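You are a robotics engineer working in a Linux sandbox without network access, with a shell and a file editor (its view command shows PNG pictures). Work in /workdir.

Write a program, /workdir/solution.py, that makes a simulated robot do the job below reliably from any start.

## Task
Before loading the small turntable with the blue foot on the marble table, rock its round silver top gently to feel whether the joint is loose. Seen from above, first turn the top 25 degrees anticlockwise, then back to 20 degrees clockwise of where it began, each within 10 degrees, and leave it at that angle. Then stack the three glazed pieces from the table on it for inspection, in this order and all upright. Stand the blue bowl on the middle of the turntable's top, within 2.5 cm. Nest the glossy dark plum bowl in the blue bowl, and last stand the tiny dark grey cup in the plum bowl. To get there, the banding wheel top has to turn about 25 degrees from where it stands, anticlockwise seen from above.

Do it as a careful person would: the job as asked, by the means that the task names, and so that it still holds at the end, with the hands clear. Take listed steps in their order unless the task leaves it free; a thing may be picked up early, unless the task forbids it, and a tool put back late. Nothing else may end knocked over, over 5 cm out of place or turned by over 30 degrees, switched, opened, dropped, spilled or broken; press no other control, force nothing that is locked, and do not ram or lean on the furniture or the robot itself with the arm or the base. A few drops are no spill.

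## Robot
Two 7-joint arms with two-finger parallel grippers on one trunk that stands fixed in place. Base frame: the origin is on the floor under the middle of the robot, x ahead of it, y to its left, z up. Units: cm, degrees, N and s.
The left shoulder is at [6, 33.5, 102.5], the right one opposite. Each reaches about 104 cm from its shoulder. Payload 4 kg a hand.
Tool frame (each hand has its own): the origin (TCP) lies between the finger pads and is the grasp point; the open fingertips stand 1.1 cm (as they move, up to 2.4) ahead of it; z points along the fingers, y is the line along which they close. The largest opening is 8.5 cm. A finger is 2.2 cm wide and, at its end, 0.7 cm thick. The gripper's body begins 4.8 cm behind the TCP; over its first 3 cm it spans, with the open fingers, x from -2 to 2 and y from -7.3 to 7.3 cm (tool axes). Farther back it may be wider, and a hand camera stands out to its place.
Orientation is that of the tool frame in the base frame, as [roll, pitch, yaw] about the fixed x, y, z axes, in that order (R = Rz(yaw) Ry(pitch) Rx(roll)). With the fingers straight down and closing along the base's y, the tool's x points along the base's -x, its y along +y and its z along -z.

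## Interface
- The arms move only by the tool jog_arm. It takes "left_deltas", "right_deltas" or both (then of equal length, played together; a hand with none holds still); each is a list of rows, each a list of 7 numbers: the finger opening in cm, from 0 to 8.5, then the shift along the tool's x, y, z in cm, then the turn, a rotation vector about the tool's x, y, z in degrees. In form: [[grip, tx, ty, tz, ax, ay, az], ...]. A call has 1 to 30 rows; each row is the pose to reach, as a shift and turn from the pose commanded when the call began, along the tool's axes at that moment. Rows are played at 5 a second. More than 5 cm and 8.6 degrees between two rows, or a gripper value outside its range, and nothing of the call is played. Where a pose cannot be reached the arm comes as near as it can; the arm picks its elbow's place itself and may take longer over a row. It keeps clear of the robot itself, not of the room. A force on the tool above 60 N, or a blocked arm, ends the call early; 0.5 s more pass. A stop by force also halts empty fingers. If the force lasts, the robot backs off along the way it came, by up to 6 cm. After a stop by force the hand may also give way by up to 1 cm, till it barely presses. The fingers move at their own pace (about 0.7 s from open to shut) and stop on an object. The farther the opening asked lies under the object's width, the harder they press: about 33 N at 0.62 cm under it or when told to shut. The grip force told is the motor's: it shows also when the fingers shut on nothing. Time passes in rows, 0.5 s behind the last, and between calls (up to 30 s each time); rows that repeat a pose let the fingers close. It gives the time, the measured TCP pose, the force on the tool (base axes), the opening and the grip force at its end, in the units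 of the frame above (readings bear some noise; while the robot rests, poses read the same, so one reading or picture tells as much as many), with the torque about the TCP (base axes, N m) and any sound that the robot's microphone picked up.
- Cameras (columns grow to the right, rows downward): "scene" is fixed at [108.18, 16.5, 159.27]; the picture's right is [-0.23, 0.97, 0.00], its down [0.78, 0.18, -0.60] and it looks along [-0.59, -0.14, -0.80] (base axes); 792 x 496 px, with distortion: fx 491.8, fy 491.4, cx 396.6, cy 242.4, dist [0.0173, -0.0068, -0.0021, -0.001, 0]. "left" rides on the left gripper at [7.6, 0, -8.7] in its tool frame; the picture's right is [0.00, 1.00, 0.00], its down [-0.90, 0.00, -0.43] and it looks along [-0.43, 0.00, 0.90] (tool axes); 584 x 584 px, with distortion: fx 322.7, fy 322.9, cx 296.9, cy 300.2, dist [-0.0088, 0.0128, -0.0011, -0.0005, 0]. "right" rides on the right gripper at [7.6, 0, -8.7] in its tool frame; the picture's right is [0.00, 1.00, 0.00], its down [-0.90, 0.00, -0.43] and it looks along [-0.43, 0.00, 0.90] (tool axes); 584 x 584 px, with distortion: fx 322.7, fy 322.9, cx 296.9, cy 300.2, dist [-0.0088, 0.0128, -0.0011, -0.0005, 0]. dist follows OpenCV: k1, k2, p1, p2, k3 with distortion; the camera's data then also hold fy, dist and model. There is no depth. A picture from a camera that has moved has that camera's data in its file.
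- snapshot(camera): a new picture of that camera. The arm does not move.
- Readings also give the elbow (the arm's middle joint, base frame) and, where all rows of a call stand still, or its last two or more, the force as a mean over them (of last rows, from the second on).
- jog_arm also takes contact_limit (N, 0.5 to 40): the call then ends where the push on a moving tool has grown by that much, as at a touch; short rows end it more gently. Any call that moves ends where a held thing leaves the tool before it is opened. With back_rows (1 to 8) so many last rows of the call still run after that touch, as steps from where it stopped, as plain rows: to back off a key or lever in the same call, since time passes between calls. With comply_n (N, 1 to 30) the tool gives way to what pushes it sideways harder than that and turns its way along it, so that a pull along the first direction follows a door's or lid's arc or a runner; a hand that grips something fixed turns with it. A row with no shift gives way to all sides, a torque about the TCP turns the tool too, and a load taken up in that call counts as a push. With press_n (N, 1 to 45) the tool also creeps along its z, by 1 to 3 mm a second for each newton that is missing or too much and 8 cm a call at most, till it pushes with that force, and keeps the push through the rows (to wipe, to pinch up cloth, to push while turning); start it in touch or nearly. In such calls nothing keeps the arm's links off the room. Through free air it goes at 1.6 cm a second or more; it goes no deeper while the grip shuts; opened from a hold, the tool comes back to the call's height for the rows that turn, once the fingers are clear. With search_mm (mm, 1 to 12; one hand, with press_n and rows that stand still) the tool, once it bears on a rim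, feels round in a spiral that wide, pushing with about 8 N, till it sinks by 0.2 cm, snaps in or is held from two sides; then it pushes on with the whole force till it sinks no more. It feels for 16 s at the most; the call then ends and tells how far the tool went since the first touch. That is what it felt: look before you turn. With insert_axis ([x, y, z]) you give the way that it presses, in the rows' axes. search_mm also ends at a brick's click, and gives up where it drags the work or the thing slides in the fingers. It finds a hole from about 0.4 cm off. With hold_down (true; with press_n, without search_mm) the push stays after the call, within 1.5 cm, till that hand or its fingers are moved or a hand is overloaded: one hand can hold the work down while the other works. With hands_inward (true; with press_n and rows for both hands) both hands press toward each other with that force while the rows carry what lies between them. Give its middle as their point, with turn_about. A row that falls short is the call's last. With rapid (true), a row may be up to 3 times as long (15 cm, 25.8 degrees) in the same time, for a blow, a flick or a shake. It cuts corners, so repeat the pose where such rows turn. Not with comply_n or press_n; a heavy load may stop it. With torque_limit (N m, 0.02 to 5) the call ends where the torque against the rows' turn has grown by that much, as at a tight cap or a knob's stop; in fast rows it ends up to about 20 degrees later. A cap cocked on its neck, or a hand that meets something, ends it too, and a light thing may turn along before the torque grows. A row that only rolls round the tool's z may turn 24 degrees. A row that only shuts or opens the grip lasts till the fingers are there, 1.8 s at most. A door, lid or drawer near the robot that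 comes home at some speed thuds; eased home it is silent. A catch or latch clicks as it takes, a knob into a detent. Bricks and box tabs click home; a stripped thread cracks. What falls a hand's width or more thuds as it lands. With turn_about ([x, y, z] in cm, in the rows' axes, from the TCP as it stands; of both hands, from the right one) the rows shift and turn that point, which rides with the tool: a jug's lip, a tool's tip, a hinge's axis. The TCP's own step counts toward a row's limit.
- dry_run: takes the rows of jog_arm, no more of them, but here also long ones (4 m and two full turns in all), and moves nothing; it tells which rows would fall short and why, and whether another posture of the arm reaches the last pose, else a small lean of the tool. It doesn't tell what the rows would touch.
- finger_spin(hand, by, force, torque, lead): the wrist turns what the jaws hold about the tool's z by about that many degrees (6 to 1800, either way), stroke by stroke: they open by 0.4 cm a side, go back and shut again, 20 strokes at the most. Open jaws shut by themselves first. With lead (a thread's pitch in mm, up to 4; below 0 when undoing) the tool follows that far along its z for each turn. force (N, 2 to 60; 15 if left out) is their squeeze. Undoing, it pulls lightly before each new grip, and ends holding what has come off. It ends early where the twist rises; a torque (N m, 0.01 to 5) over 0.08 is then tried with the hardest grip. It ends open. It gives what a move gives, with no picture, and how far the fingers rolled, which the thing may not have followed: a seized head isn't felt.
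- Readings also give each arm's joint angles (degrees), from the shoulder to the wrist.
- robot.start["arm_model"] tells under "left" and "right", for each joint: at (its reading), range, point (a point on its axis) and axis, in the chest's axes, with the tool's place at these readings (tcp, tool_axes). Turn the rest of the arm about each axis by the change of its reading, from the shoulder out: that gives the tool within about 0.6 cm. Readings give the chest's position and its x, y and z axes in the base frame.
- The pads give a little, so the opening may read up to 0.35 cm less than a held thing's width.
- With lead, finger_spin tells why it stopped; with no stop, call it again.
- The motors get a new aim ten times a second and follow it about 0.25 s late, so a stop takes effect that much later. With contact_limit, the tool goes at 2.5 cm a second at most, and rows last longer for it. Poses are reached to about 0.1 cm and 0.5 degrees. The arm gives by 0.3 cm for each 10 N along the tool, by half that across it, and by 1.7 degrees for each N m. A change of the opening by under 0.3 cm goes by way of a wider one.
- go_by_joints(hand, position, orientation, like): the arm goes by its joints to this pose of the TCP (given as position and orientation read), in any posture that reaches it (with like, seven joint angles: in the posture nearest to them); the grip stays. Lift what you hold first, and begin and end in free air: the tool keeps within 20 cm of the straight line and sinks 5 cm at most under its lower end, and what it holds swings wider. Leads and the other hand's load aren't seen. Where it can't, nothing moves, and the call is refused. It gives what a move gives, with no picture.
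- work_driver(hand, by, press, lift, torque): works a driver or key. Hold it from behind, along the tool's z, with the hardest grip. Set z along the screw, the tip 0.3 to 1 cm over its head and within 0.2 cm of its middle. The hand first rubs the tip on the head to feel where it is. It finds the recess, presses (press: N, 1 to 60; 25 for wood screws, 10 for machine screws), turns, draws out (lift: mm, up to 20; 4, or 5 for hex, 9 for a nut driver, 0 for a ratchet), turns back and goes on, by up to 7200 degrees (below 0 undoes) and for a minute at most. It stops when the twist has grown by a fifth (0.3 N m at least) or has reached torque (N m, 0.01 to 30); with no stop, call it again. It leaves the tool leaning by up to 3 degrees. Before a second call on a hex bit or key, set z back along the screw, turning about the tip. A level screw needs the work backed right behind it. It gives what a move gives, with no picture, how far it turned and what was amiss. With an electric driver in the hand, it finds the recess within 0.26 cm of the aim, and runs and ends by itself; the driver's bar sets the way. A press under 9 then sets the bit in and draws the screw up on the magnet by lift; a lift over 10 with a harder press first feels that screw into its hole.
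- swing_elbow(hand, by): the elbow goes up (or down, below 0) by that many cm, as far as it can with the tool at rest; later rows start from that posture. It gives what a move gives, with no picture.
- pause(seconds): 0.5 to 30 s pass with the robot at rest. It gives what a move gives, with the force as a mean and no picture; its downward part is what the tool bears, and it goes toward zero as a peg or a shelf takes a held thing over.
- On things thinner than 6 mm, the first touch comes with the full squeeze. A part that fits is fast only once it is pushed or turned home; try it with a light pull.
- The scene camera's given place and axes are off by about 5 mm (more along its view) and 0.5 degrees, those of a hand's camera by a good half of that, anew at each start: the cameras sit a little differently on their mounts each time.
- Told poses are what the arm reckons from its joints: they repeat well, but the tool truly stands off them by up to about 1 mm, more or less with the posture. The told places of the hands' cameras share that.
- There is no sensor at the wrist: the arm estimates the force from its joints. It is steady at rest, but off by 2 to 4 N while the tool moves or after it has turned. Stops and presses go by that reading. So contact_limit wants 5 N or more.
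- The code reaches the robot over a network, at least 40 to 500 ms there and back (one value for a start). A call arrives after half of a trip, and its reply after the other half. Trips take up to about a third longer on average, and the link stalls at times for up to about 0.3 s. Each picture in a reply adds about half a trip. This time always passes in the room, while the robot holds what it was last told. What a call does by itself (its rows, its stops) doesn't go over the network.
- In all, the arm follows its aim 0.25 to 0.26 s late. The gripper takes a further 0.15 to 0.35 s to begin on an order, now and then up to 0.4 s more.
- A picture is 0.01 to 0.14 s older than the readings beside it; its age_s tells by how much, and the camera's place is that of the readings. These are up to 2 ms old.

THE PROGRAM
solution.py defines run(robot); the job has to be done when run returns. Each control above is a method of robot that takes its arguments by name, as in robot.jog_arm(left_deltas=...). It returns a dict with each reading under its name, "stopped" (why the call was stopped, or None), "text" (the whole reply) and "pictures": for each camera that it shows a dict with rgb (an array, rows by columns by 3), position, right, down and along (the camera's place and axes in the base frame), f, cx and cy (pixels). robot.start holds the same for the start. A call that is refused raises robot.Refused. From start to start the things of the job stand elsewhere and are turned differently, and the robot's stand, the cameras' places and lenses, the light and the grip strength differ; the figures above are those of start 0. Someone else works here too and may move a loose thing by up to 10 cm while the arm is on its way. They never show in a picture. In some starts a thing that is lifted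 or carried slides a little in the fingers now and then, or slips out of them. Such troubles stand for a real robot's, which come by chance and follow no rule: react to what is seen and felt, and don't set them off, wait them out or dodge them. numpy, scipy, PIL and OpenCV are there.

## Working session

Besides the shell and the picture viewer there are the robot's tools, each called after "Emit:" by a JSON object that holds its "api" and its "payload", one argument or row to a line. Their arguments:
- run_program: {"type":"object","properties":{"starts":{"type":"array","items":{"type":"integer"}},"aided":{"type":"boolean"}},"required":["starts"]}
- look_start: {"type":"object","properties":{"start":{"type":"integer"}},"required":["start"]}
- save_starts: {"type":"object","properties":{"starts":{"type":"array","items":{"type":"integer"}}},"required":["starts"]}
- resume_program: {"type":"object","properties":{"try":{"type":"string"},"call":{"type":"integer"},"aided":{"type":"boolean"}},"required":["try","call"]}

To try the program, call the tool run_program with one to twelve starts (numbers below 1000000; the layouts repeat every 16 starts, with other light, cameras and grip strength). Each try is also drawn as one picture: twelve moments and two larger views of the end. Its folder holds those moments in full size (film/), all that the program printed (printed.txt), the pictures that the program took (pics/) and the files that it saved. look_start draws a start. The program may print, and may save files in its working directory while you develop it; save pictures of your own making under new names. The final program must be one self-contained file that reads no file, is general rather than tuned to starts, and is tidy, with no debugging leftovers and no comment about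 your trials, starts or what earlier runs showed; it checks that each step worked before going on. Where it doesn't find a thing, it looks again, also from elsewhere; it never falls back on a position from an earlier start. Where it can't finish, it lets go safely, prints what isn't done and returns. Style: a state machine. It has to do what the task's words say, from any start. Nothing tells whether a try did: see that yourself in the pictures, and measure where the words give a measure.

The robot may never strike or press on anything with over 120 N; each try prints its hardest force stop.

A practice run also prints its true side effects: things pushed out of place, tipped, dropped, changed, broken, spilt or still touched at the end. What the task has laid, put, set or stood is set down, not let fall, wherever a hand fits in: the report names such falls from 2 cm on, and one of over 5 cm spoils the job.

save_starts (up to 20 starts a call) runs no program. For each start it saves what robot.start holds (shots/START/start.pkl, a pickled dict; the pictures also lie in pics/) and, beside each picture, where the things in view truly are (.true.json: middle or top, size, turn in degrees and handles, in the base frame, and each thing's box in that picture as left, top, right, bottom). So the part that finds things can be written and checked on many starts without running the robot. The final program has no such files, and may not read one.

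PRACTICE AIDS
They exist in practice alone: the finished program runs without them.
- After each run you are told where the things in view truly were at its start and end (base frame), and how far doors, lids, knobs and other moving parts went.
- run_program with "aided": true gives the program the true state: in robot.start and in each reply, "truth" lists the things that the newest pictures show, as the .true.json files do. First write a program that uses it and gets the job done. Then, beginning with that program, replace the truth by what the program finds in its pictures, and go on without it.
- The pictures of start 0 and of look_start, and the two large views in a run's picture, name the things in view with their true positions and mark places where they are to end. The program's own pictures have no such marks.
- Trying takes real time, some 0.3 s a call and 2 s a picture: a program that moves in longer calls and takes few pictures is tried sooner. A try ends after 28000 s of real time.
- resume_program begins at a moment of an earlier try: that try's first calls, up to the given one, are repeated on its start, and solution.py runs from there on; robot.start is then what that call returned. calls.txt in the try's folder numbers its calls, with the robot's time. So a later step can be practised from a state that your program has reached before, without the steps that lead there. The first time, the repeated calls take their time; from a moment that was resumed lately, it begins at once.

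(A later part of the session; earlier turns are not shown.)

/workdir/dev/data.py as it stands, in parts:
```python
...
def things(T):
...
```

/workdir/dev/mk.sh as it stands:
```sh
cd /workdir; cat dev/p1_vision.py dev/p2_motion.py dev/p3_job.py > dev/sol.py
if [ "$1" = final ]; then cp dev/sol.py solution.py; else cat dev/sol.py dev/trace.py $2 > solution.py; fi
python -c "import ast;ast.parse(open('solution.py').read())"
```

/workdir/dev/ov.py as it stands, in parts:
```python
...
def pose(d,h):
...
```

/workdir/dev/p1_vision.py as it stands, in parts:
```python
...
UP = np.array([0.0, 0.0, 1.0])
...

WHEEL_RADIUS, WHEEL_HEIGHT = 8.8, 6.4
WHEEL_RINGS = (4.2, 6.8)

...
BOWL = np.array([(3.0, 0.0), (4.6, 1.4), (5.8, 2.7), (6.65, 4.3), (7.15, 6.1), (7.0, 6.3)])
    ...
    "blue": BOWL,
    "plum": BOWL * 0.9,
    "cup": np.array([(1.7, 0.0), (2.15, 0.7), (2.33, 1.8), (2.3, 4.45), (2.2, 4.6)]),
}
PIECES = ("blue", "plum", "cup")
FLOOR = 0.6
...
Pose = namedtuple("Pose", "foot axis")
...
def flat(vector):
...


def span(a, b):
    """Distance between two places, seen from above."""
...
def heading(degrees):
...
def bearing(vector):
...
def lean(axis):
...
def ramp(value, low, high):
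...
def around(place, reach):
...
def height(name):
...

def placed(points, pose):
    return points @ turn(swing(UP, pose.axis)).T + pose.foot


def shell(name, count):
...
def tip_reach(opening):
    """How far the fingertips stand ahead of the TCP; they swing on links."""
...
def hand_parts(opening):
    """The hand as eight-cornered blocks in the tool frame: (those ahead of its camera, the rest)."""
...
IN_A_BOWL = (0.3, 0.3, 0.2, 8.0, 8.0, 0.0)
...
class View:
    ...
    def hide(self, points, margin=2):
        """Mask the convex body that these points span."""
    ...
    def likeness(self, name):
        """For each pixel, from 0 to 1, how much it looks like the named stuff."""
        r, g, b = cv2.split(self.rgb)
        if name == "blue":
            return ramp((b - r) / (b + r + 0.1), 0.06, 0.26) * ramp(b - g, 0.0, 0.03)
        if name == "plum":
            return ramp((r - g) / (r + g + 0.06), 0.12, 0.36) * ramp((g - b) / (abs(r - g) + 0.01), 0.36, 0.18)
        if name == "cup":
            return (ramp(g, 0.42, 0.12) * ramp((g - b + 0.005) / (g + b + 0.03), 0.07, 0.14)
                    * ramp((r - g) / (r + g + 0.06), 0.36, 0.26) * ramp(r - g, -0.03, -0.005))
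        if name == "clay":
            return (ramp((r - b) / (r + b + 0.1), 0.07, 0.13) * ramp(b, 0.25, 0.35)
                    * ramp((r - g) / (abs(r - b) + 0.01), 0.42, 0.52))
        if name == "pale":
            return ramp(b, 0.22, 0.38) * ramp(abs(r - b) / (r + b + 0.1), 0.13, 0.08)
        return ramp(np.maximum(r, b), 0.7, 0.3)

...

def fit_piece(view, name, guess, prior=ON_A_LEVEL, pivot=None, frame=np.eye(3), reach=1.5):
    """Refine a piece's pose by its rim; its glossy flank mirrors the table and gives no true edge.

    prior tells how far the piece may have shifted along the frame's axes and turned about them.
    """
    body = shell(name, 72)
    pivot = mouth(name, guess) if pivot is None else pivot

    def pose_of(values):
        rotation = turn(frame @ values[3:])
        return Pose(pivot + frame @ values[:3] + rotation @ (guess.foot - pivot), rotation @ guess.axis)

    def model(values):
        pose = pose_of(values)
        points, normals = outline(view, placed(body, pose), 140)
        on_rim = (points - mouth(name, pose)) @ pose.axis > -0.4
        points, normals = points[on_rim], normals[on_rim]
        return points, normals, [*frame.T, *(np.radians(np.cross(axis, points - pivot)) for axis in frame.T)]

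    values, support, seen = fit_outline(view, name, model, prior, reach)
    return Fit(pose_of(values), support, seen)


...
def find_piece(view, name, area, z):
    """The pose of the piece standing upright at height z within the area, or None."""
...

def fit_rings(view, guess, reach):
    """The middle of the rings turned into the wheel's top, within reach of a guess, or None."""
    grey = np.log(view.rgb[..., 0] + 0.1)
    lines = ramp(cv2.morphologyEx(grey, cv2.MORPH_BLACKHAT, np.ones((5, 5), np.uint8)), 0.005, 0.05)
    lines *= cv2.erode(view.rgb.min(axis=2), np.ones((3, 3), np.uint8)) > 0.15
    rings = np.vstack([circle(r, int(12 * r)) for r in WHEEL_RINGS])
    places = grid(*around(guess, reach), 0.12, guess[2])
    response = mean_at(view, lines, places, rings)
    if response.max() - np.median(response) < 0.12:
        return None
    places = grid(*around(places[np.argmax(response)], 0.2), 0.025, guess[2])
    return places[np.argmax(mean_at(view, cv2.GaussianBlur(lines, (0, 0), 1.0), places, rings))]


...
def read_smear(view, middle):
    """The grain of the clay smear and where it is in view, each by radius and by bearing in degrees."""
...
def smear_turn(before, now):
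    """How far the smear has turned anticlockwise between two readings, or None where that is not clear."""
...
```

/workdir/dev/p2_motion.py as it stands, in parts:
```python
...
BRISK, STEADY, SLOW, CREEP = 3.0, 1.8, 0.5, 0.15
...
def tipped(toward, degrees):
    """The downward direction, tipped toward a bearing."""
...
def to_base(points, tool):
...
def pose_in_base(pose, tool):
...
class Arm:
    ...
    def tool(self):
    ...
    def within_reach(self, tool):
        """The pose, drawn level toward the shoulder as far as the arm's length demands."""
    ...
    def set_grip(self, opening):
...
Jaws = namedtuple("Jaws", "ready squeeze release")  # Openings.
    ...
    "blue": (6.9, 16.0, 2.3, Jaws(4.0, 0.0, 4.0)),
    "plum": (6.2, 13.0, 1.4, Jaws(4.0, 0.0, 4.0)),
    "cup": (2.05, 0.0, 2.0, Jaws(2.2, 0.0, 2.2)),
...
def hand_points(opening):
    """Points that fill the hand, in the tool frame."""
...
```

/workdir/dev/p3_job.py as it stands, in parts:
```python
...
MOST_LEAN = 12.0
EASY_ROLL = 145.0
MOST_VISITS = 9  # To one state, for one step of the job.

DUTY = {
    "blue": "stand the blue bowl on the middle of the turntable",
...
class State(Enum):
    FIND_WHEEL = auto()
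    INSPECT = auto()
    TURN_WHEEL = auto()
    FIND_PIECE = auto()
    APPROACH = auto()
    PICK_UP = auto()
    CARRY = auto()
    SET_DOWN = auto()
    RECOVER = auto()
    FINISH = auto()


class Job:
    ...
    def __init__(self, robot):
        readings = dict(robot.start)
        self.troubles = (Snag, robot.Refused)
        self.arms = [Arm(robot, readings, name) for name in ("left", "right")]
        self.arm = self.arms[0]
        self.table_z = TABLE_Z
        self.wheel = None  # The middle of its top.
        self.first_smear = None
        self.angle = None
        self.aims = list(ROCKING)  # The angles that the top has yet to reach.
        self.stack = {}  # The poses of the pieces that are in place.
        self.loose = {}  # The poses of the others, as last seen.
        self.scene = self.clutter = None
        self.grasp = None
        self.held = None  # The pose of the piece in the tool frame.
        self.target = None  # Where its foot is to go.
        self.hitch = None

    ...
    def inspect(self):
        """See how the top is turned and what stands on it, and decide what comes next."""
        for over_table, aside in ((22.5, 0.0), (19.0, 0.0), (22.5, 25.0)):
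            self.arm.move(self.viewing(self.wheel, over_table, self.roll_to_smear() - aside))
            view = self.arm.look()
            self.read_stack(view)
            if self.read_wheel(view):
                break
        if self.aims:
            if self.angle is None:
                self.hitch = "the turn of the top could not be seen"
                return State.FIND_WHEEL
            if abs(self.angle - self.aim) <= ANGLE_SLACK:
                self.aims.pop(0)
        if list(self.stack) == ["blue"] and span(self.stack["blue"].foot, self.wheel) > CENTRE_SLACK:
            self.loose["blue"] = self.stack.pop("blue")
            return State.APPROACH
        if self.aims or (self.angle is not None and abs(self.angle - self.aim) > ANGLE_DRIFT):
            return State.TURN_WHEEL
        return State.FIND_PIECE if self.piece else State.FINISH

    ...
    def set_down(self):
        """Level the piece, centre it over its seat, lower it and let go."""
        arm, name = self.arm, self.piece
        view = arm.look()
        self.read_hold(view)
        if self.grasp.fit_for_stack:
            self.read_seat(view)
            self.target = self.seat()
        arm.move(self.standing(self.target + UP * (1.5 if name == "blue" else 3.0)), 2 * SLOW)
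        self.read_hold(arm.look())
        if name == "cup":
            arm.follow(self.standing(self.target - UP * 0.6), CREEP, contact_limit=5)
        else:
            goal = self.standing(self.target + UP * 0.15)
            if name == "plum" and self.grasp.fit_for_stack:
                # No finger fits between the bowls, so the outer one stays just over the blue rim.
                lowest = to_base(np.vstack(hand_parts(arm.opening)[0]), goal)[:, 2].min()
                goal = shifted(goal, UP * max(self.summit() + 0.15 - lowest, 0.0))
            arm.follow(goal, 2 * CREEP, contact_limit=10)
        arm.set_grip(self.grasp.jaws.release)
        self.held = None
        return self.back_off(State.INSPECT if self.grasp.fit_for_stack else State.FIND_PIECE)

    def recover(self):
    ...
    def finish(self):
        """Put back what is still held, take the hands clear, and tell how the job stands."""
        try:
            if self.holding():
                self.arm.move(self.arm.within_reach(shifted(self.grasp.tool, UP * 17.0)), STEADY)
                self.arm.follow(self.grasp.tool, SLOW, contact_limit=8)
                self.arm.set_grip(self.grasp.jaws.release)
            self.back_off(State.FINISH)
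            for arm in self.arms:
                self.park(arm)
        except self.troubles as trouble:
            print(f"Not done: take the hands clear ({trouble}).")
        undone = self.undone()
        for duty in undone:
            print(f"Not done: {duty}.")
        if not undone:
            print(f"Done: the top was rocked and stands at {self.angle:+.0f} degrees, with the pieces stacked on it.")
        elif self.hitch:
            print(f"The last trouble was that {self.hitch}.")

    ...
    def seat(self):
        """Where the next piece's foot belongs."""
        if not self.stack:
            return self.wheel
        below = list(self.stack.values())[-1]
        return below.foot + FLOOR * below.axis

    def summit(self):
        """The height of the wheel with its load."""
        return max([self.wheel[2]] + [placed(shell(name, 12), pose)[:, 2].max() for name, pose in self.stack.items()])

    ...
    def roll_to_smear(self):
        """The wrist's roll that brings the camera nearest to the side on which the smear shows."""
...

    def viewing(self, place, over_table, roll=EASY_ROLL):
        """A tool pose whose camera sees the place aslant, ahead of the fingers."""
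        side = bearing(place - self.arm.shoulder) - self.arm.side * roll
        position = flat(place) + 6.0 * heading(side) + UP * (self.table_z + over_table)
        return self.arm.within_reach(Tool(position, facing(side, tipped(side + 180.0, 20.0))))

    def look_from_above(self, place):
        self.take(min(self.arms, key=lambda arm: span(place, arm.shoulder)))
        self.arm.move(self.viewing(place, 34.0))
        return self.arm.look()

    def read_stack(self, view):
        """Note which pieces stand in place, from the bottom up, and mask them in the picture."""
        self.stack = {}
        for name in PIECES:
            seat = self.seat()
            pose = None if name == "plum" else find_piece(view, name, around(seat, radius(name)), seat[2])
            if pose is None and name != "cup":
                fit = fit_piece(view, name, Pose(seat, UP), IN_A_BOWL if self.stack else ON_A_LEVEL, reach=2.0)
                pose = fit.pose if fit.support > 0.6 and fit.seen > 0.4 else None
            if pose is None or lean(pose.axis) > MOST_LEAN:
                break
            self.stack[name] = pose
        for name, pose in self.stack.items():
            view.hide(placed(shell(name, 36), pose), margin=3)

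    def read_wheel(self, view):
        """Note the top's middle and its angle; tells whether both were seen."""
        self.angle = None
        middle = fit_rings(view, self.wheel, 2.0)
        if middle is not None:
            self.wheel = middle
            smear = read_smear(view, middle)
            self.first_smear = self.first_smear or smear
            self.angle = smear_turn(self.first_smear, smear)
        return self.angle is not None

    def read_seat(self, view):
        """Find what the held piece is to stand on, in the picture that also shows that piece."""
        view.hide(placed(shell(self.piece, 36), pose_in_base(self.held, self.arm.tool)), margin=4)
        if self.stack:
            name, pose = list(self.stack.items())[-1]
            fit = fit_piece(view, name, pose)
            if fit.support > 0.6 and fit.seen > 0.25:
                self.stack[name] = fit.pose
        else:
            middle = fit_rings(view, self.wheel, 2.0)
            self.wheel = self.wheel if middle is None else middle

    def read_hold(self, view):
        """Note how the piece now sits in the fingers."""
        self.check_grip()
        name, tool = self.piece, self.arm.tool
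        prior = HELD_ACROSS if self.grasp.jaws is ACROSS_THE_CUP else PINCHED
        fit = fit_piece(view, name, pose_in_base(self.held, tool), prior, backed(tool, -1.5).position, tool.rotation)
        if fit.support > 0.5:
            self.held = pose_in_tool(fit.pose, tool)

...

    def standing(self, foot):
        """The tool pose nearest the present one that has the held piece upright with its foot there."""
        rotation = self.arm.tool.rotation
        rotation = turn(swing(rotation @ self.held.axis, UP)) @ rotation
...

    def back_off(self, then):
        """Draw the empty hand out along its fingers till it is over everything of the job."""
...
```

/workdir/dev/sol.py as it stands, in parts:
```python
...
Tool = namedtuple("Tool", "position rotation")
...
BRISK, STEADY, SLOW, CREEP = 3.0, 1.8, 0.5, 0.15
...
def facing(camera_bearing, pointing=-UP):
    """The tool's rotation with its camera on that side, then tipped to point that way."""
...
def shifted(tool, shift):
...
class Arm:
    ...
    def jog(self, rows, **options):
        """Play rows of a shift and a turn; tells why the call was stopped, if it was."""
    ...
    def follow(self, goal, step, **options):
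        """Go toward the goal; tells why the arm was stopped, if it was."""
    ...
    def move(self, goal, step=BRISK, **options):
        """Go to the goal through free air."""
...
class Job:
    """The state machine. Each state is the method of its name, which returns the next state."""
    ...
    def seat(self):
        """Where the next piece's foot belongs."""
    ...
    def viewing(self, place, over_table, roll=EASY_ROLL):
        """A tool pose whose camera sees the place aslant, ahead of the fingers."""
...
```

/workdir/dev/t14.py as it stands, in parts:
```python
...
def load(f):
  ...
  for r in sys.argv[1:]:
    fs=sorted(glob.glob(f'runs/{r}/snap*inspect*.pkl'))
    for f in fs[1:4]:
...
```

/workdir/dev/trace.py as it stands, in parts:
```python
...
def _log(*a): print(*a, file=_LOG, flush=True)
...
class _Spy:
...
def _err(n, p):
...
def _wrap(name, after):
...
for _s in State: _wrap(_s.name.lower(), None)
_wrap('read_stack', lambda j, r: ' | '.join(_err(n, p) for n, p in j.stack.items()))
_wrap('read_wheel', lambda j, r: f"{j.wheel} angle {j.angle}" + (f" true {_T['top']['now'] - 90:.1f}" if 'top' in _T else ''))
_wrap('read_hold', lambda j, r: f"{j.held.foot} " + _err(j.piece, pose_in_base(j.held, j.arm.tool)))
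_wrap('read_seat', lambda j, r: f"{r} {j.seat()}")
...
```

View /workdir/v/m.png

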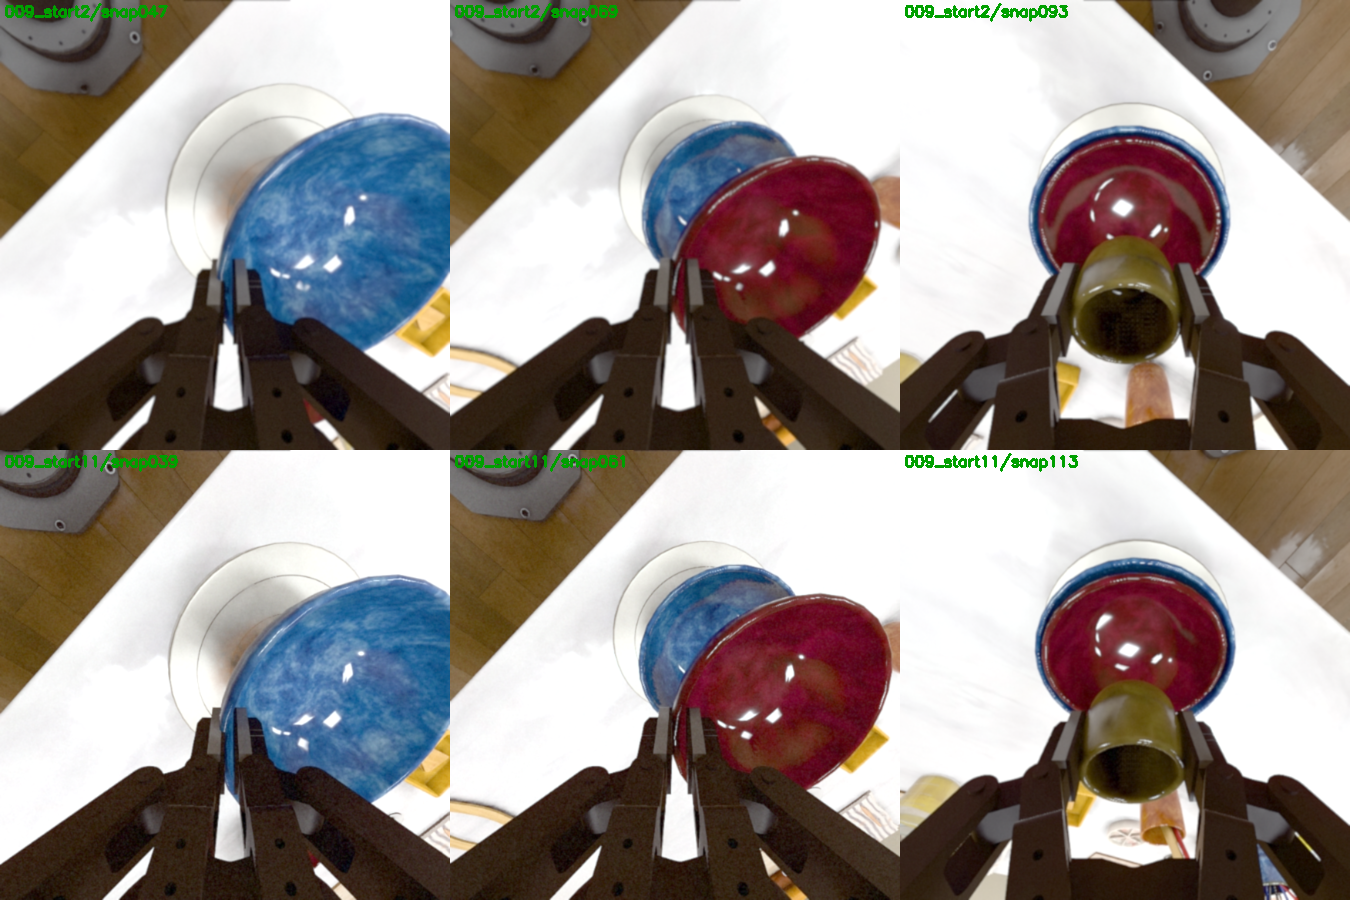

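```bash
cd /workdir; python - <<'E'
def sub(s,a,b):
    assert s.count(a)==1,(a,s.count(a)); return s.replace(a,b)
def between(s,a,b,new):
    i=s.index(a); j=s.index(b,i); return s[:i]+new+s[j:]
s=open('dev/p1_vision.py').read()
s=sub(s,'''WHEEL_RADIUS, WHEEL_HEIGHT = 8.8, 6.4
WHEEL_RINGS = (4.2, 6.8)''','''WHEEL_RADIUS, WHEEL_HEIGHT = 9.0, 6.4
WHEEL_RINGS = (4.2, 6.8, WHEEL_RADIUS)''')
s=sub(s,'''    "plum": BOWL * 0.9,
''','''    "bowls": BOWL,  # The blue bowl, with or without the plum one in it.
    "plum": BOWL * 0.9,
''')
s=sub(s,'''        if name == "cup":
            return (ramp(g''','''        if name == "bowls":
            return np.minimum(self.likeness("blue") + self.likeness("plum"), 1.0)
        if name == "cup":
            return (ramp(g''')
s=sub(s,'''frame=np.eye(3), reach=1.5):
    """Refine a piece's pose by its rim; its glossy flank mirrors the table and gives no true edge.

    prior tells how far the piece may have shifted along the frame's axes and turned about them.
''','''frame=np.eye(3), reach=1.5, flank=0.4):
    """Refine a piece's pose by its rim and so much of its flank; a flank that mirrors the table has no true edge.

    prior tells how far the piece may have shifted along the frame's axes and turned about them.
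''')
s=sub(s,'@ pose.axis > -0.4','@ pose.axis > -flank')
s=sub(s,'"""The middle of the rings turned into the wheel\'s top, within','"""The middle of the wheel\'s top by its edge and its turned rings, within')
s=sub(s,'''def fit_rings(view''','''def find_stack(view, wheel):
    """The poses of the pieces that stand on the wheel and in one another, from the bottom up."""
    stack = {}
    below = find_piece(view, "bowls", around(wheel, WHEEL_RADIUS), wheel[2])
    for name, inner in zip(PIECES, (*PIECES[1:], None)):
        if below is None:
            break
        stack[name] = below
        if inner:
            guess = Pose(floor(below), below.axis)
            if inner == "cup":
                guess = find_piece(view, inner, around(guess.foot, 4.0), guess.foot[2])
            fit = guess and fit_piece(view, inner, guess, IN_A_BOWL, flank=3.0 if inner == "cup" else 0.4)
            below = fit.pose if fit and fit.support > 0.6 else None
    return stack


def fit_rings(view''')
s=sub(s,'''def placed(points''','''def floor(pose):
    return pose.foot + FLOOR * pose.axis


def placed(points''')
open('dev/p1_vision.py','w').write(s)
E
bash dev/mk.sh dev; cat > dev/t22.py <<'E'
from t14 import *
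np.set_printoptions(precision=2,suppress=True,linewidth=200)
for f in sorted(sum([glob.glob(f'runs/{r}/snap*inspect*') for r in sys.argv[1:]],[])):
    d,v=load(f); T=d['T']; W=np.array([*T['top']['centre'][:2],82.4]); Wf=fit_rings(v,W,2)
    want=[n for n in PIECES if n in T and T[n]['centre'][2]>83]
    st=find_stack(v,W)
    if want or st or Wf is None or span(Wf,W)>.3: print(f[5:26],'OK ' if list(st)==want else 'BAD',None if Wf is None else (Wf-W)[:2],*[f"{n} {p.foot+p.axis*height(n)/2-T[n]['centre']} {lean(p.axis):.0f}/{T[n]['tilt']}" for n,p in st.items()])
E
python dev/t22.py 009_start{0,2,11}
```

```text
009_start0/snap045_ri OK  [-0.08 -0.13] blue [-0.18 -0.11 -0.05] 0/0
009_start0/snap067_ri OK  [-0.11 -0.15] blue [-0.2  -0.12 -0.05] 0/0 plum [-0.37 -0.17  0.15] 3/0
009_start0/snap092_le OK  [-0.04 -0.1 ] blue [-0.08 -0.08 -0.05] 0/0 plum [-0.18 -0.24  0.11] 1/0 cup [-0.01 -0.07  0.03] 1/0
009_start11/snap047_r OK  [ 0.01 -0.1 ] blue [ 0.08 -0.15 -0.05] 0/0
009_start11/snap069_r OK  [ 0.01 -0.05] blue [-0.12 -0.03 -0.05] 0/0 plum [-0.09 -0.05  0.06] 5/6
009_start11/snap071_r OK  [ 0.06 -0.08] blue [ 0.02  0.13 -0.05] 0/0 plum [-0.15 -0.03  0.06] 5/6
009_start11/snap073_r OK  [0.01 0.07] blue [-0.05 -0.   -0.05] 0/0 plum [-0.    0.08  0.05] 6/6
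009_start11/snap092_r OK  [-0.01 -0.08] blue [-0.16 -0.05 -0.05] 0/0 plum [-0.07 -0.12  0.07] 6/6
009_start11/snap094_r OK  [ 0.01 -0.1 ] blue [-0.16 -0.02 -0.05] 0/0 plum [-0.22 -0.05  0.06] 6/6
009_start11/snap096_r OK  [0.01 0.04] blue [-0.07 -0.06 -0.05] 0/0 plum [ 0.04 -0.01 -0.01] 5/6
009_start11/snap122_l OK  [ 0.01 -0.05] blue [-0.12 -0.02 -0.05] 0/0 plum [ 0.02  0.01 -0.05] 6/6 cup [ 0.09  0.   -0.04] 2/6
009_start11/snap124_l OK  [-0.03 -0.08] blue [-0.2  -0.04 -0.05] 0/0 plum [-0.23 -0.05 -0.02] 5/6 cup [ 0.08 -0.03 -0.08] 2/6
009_start11/snap126_l OK  [ 0.01 -0.08] blue [-0.09 -0.12 -0.05] 0/0 plum [ 0.02  0.01 -0.26] 4/6 cup [ 0.27  0.16 -0.45] 6/6
009_start2/snap055_ri OK  [-0.11 -0.13] blue [-0.16 -0.18 -0.05] 0/0
009_start2/snap077_ri OK  [-0.06 -0.03] blue [-0.11 -0.1  -0.05] 0/0 plum [-0.06 -0.14  0.23] 2/0
009_start2/snap102_le OK  [0.01 0.07] blue [-0.02  0.   -0.05] 0/0 plum [-0.11 -0.13  0.14] 2/0 cup [-0.02  0.17  0.03] 2/0
```

```bash
cd /workdir; cat > dev/ed.py <<'E'
def sub(s,a,b):
    assert s.count(a)==1,(a,s.count(a)); return s.replace(a,b)
def between(s,a,b,new):
    i=s.index(a); j=s.index(b,i); return s[:i]+new+s[j:]
E
cat > dev/e5.py <<'E'
def run(robot):
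    j = Job(_Spy(robot)); _J[:] = [j, 'x']; j.arm=arm=j.arms[1]; arm.look()
    j.wheel=W=np.array([55,1,82.4])
    def look():
        arm.grip=8.5; arm.move(j.viewing(W,22.5)); j.stack=find_stack(arm.look(),W); _log(*[_err(n,p) for n,p in j.stack.items()])
    def drag(shift,grip,N):
        spot=j.seat(); arm.grip=grip
        rotation = facing(bearing(spot - arm.shoulder) - arm.side * 125)
        touch = Tool(spot + UP * tip_reach(arm.grip), rotation)
        arm.move(shifted(touch, UP * 9.0)); arm.move(shifted(touch, UP * 1.5), STEADY)
        arm.follow(shifted(touch, -UP * 1.5), CREEP, contact_limit=5)
        _log('drag',shift)
        arm.jog([(*(k*shift)@rotation,0,0,0) for k in [0,0,*np.linspace(0,1,10),1]],press_n=N)
        arm.move(shifted(arm.tool, UP * 0.9), CREEP); arm.move(shifted(arm.tool, UP * 8.0), STEADY)
    look(); drag(6*flat(j.stack['plum'].axis),1.0,8)
    look(); drag(flat(W-j.stack['blue'].foot),1.0,8)
    look()
E
bash dev/mk.sh dev dev/e5.py
```

```text
(no output)
```

Emit:
{"api": "resume_program", "payload": {
  "try": "009_start11",
  "call": 67,
  "aided": true
}}

```text
start 11: the program ran to its end; ended at 175 s after 19 calls; force stops 0; side effects: none; picture: runs/010_start11/film.png
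truly, at the start (base frame, cm): banding wheel top middle [55.0, 1.0, 81.7], turned to 90.0 degrees (shut 0.0, open 360.0); glazed bowl middle [51.7, -27.9, 79.1], turned -172.0 degrees; banding wheel plate top [55.0, 1.0, 82.4], turned 180.0 degrees; glazed bowl middle [79.5, -16.0, 78.8], turned 156.0 degrees; glazed bowl top [51.7, -27.9, 76.6], turned -172.0 degrees; glazed cup middle [67.0, 4.2, 78.3], turned -83.0 degrees; plum bowl top [79.5, -16.0, 76.6], turned 156.0 degrees; calliper wing nut middle [45.5, -42.0, 77.4], turned to 0.0 degrees (shut 0.0, open 180.0); calliper leg middle [52.9, -39.7, 76.6], turned to 0.0 degrees (shut 0.0, open 60.0); wooden callipers middle [54.3, -43.8, 76.9], turned 180.0 degrees; banding wheel middle [55.0, 1.0, 78.1], turned 90.0 degrees; wine glass middle [72.0, -51.0, 85.7], turned 180.0 degrees; lid middle [85.0, -41.0, 104.7], turned -100.0 degrees; rubber stamp middle [51.0, -60.0, 79.5], turned -90.0 degrees; stirring stick middle [77.9, 22.0, 85.3], turned -177.0 degrees; glaze brush middle [77.1, 23.0, 85.4], turned -174.0 degrees
truly, at the end (base frame, cm): banding wheel top middle [55.0, 1.0, 81.7], turned to 68.4 degrees (shut 0.0, open 360.0); glazed bowl middle [53.9, 0.1, 85.6], turned -82.0 degrees; banding wheel plate top [55.0, 1.0, 82.4], turned 158.0 degrees; glazed bowl middle [53.7, -0.1, 86.2], turned -136.0 degrees; glazed bowl top [53.9, 0.1, 83.0], turned -82.0 degrees; glazed cup middle [67.0, 4.2, 78.3], turned -83.0 degrees; plum bowl top [53.6, -0.3, 84.0], turned -136.0 degrees; banding wheel middle [55.0, 1.0, 78.1], turned 90.0 degrees; stirring stick middle [77.9, 22.0, 85.3], turned -177.0 degrees; glaze brush middle [77.1, 23.0, 85.4], turned -174.0 degrees; brush beaker middle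 [80.0, 23.0, 80.8], turned 180.0 degrees
truly, parts that move: banding wheel top turns from 0 (shut) to 360 (open) degrees: 90 at the start, 67 to 115.1 on the way, 68.4 at the end; calliper wing nut turns from 0 (shut) to 180 (open) degrees: 0 at the start, 0 to 0 on the way, 0 at the end; calliper leg turns from 0 (shut) to 60 (open) degrees: 0 at the start, 0 to 0 on the way, 0 at the end
```

```bash
cd /workdir; cut -c1-200 runs/010_start11/log.txt
```

```text
  1 snap r t=134.4 top=72.0 blue=([54.0,0.0,85.6],-78.0,0) plum=([53.7,-0.3,86.2],-132.0,6) cup=([67.0,4.2,78.3],-83.0,0) wheel=([55.0,1.0,78.1],90.0,0) 
  2 jog_ r t=137.4 P=[49.06,1.03,98.4] o=8.53 F=[-2.3,-0.4,-2.6] J6,7=[80.5,92.2] 
  3 snap r t=137.4 
blue@[53.93 -0.01 85.55] lean 0.0 err [-0.07 -0.01 -0.05] true 0 plum@[53.64 -0.33 86.3 ] lean 5.8 err [-0.06 -0.03  0.1 ] true 6
  4 jog_ r t=139.8 P=[53.4,-0.53,95.48] o=1.05 F=[-0.5,-0.2,-0.8] J6,7=[90.4,94.0] 
  5 jog_ r t=141.6 P=[53.58,-0.63,87.95] o=1.05 F=[-1.1,-1.7,-0.3] J6,7=[82.6,90.0] 
  6 jog_ r t=145.8 P=[53.62,-0.52,86.6] o=1.05 F=[1.0,0.4,1.3] J6,7=[81.1,89.6] top=71.8 plum=([53.7,-0.2,86.2],-132.0,6) stopped in row 17 (right hand): the force on the tool changed by as much as wa
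drag [0.3  0.53 0.  ]
  7 jog_ r t=149.1 P=[53.8,0.02,86.54] o=1.08 F=[-2.3,-1.9,9.4] J6,7=[81.7,90.2] top=67.3 blue=([53.9,0.1,85.6],-83.0,0) plum=([53.7,-0.1,86.2],-137.0,6) 
  8 jog_ r t=151.5 P=[53.87,0.04,87.02] o=1.05 F=[0.9,-0.3,0.5] J6,7=[81.9,90.3] 
  9 jog_ r t=153.6 P=[53.84,0.06,94.97] o=1.05 F=[0.9,2.3,-0.5] J6,7=[90.6,94.0] 
  10 jog_ r t=155.8 P=[49.09,1.0,98.57] o=8.53 F=[-0.3,2.4,-1.9] J6,7=[79.3,92.6] 
  11 snap r t=155.8 
blue@[53.87  0.09 85.55] lean 0.0 err [-0.03 -0.01 -0.05] true 0 plum@[53.71 -0.31 86.14] lean 6.2 err [ 0.01 -0.21 -0.06] true 6
  12 jog_ r t=158.5 P=[53.6,-0.57,95.21] o=0.99 F=[1.1,1.1,-0.3] J6,7=[90.6,94.1] 
  13 jog_ r t=160.4 P=[53.7,-0.58,87.84] o=0.99 F=[0.7,0.4,0.1] J6,7=[82.2,90.8] 
  14 jog_ r t=164.6 P=[53.67,-0.56,86.6] o=1.05 F=[2.0,0.0,0.5] J6,7=[80.8,90.5] top=67.0 stopped in row 17 (right hand): the force on the tool changed by as much as was asked; the
drag [1.13 0.91 0.  ]
  15 jog_ r t=167.8 P=[54.78,0.36,86.42] o=1.05 F=[-3.0,-1.9,8.3] J6,7=[81.9,92.3] top=68.4 blue=([53.9,0.1,85.6],-82.0,0) plum=([53.7,-0.1,86.2],-136.0,5) 
  16 jog_ r t=170.3 P=[54.79,0.37,86.81] o=0.99 F=[0.6,0.6,-0.5] J6,7=[82.0,92.3] 
  17 jog_ r t=172.4 P=[54.81,0.37,94.87] o=0.99 F=[0.9,1.1,-0.8] J6,7=[90.7,95.6] 
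  18 jog_ r t=174.6 P=[49.02,0.91,98.46] o=8.49 F=[0.2,-1.2,-3.4] J6,7=[78.6,93.3] 
  19 snap r t=174.6 
blue@[53.92 -0.06 85.55] lean 0.0 err [ 0.02 -0.16 -0.05] true 0 plum@[53.7  -0.35 86.25] lean 5.3 err [-0.   -0.25  0.05] true 5
```

```bash
cd /workdir/dev; python - <<'E'
from ed import *
s=open('p1_vision.py').read()
s=between(s,'def find_stack','def fit_rings','''def find_stack(view, wheel):
    """The poses of the pieces that stand on the wheel and in one another, from the bottom up."""
    def nested(name, guess, flank):
        fit = fit_piece(view, name, guess, IN_A_BOWL, flank=flank)
        return fit.pose if fit.support > 0.6 else None

    blue = find_piece(view, "bowls", around(wheel, WHEEL_RADIUS), wheel[2])
    plum = blue and nested("plum", Pose(floor(blue), UP), flank=0.4)
    cup = plum and find_piece(view, "cup", around(plum.foot, 4.0), floor(plum)[2])
    cup = cup and nested("cup", cup, flank=3.0)
    return {name: pose for name, pose in zip(PIECES, (blue, plum, cup)) if pose}


''')
open('p1_vision.py','w').write(s)

s=open('p2_motion.py').read()
s=sub(s,'(6.2, 13.0, 1.4, Jaws(4.0, 0.0, 4.0))','(6.2, 13.0, 1.25, Jaws(4.0, 0.0, 3.0))')
open('p2_motion.py','w').write(s)

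s=open('p3_job.py').read()
s=between(s,'        for over_table, aside in','        if self.aims:\n            if self.angle is None','''        expected, self.stack, self.angle = len(self.stack), {}, None
        for stance, aside in ((CLOSE, 0.0), (LOW, 0.0), (CLOSE, 25.0)):
            self.arm.move(self.viewing(self.wheel, stance, self.roll_to_smear() - aside))
            self.read_wheel(self.arm.look())
            if self.angle is not None and len(self.stack) >= expected:
                break
''')
s=between(s,'    def viewing(','    def look_from_above','''    def viewing(self, place, stance, roll=EASY_ROLL):
        """A tool pose whose camera sees the place aslant, ahead of the fingers."""
        side = bearing(place - self.arm.shoulder) - self.arm.side * roll
        position = flat(place) + stance.aside * heading(side) + UP * (self.table_z + stance.over_table)
        return self.arm.within_reach(Tool(position, facing(side, tipped(side + 180.0, stance.slant))))

''')
s=sub(s,'self.viewing(place, 34.0)','self.viewing(place, HIGH)')
s=sub(s,'EASY_ROLL = 145.0\n','')
s=sub(s,'DUTY = {','''# How a hand is held to look at a place.
Stance = namedtuple("Stance", "over_table aside slant")
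HIGH, CLOSE, LOW = Stance(34.0, 6.0, 20.0), Stance(22.0, 6.0, 20.0), Stance(18.0, 8.0, 33.0)
EASY_ROLL = 145.0

DUTY = {''')
s=between(s,'    def read_stack','    def read_hold','''    def read_wheel(self, view):
        """Note what the picture shows of the top's middle, its angle and its load."""
        stack = find_stack(view, self.wheel)
        if len(stack) > len(self.stack):
            self.stack = stack
        for name, pose in self.stack.items():
            view.hide(placed(shell(name, 36), pose), margin=3)
        middle = fit_rings(view, self.wheel, 1.5)
        if middle is not None and self.angle is None:
            self.wheel = middle
            smear = read_smear(view, middle)
            self.first_smear = self.first_smear or smear
            self.angle = smear_turn(self.first_smear, smear)

    def read_seat(self, view):
        """Find what the held piece is to stand on, in a picture that shows both; tells whether it is there."""
        view.hide(placed(shell(self.piece, 36), pose_in_base(self.held, self.arm.tool)), margin=4)
        if self.stack:
            name, pose = list(self.stack.items())[-1]
            fit = fit_piece(view, name, pose)
            found = fit.support > 0.6 and fit.seen > 0.15
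            self.stack[name] = fit.pose if found else pose
        else:
            middle = fit_rings(view, self.wheel, 1.5)
            found = middle is not None
            self.wheel = middle if found else self.wheel
        return found

''')
s=sub(s,'''            self.read_seat(view)
''','''            if not self.read_seat(view):
                self.hitch = "the place for the next piece was not where it had been"
                return State.PUT_BACK
''')
s=sub(s,'''                lowest = to_base(np.vstack(hand_parts(arm.opening)[0]), goal)[:, 2].min()
                goal = shifted(goal, UP * max(self.summit() + 0.15 - lowest, 0.0))
            arm.follow(goal, 2 * CREEP, contact_limit=10)
        arm.set_grip(self.grasp.jaws.release)
        self.held = None
        return self.back_off(State.INSPECT if self.grasp.fit_for_stack else State.FIND_PIECE)
''','''                lowest = to_base(hand_points(self.grasp.jaws.release), goal)[:, 2].min()
                goal = shifted(goal, UP * max(self.summit() + 0.12 - lowest, 0.0))
            arm.follow(goal, 2 * CREEP, contact_limit=10)
        self.let_go()
        if not self.grasp.fit_for_stack:
            return self.back_off(State.FIND_PIECE)
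        self.stack[name] = Pose(self.target, UP)
        return self.back_off(State.INSPECT)

    def put_back(self):
        """Set the held piece down where it was taken from."""
        arm, origin = self.arm, self.grasp.tool
        arm.move(arm.within_reach(shifted(origin, UP * (arm.tool.position[2] - origin.position[2]))), STEADY)
        arm.follow(origin, SLOW, contact_limit=8)
        self.let_go()
        return self.back_off(State.FIND_WHEEL)
''')
s=sub(s,'''            self.held = None
            self.arm.set_grip(self.grasp.jaws.release)
''','''            self.let_go()
''')
s=between(s,'                self.arm.move(self.arm.within_reach(shifted(self.grasp.tool, UP * 17.0))','            self.back_off(State.FINISH)','''                self.arm.move(self.arm.within_reach(shifted(self.arm.tool, UP * 8.0)), STEADY)
                self.put_back()
''')
s=sub(s,'''    def standing(''','''    def let_go(self):
        self.held = None
        self.arm.set_grip(self.grasp.jaws.release)

    def standing(''')
s=sub(s,'    RECOVER = auto()','    PUT_BACK = auto()\n    RECOVER = auto()')
s=between(s,'        if not self.stack:\n            return self.wheel','    def summit','''        return floor(list(self.stack.values())[-1]) if self.stack else self.wheel

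''')
open('p3_job.py','w').write(s)
s=open('trace.py').read()
s=between(s,"_wrap('read_stack'","_wrap('read_hold'",'''_wrap('read_wheel', lambda j, r: f"{j.wheel} angle {j.angle}" + (f" true {_T['top']['now'] - 90:.1f} " if 'top' in _T else ' ') + ' | '.join(_err(n, p) for n, p in j.stack.items()))
''')
open('trace.py','w').write(s)
E
cd ..; bash dev/mk.sh dev
```

```text
(no output)
```

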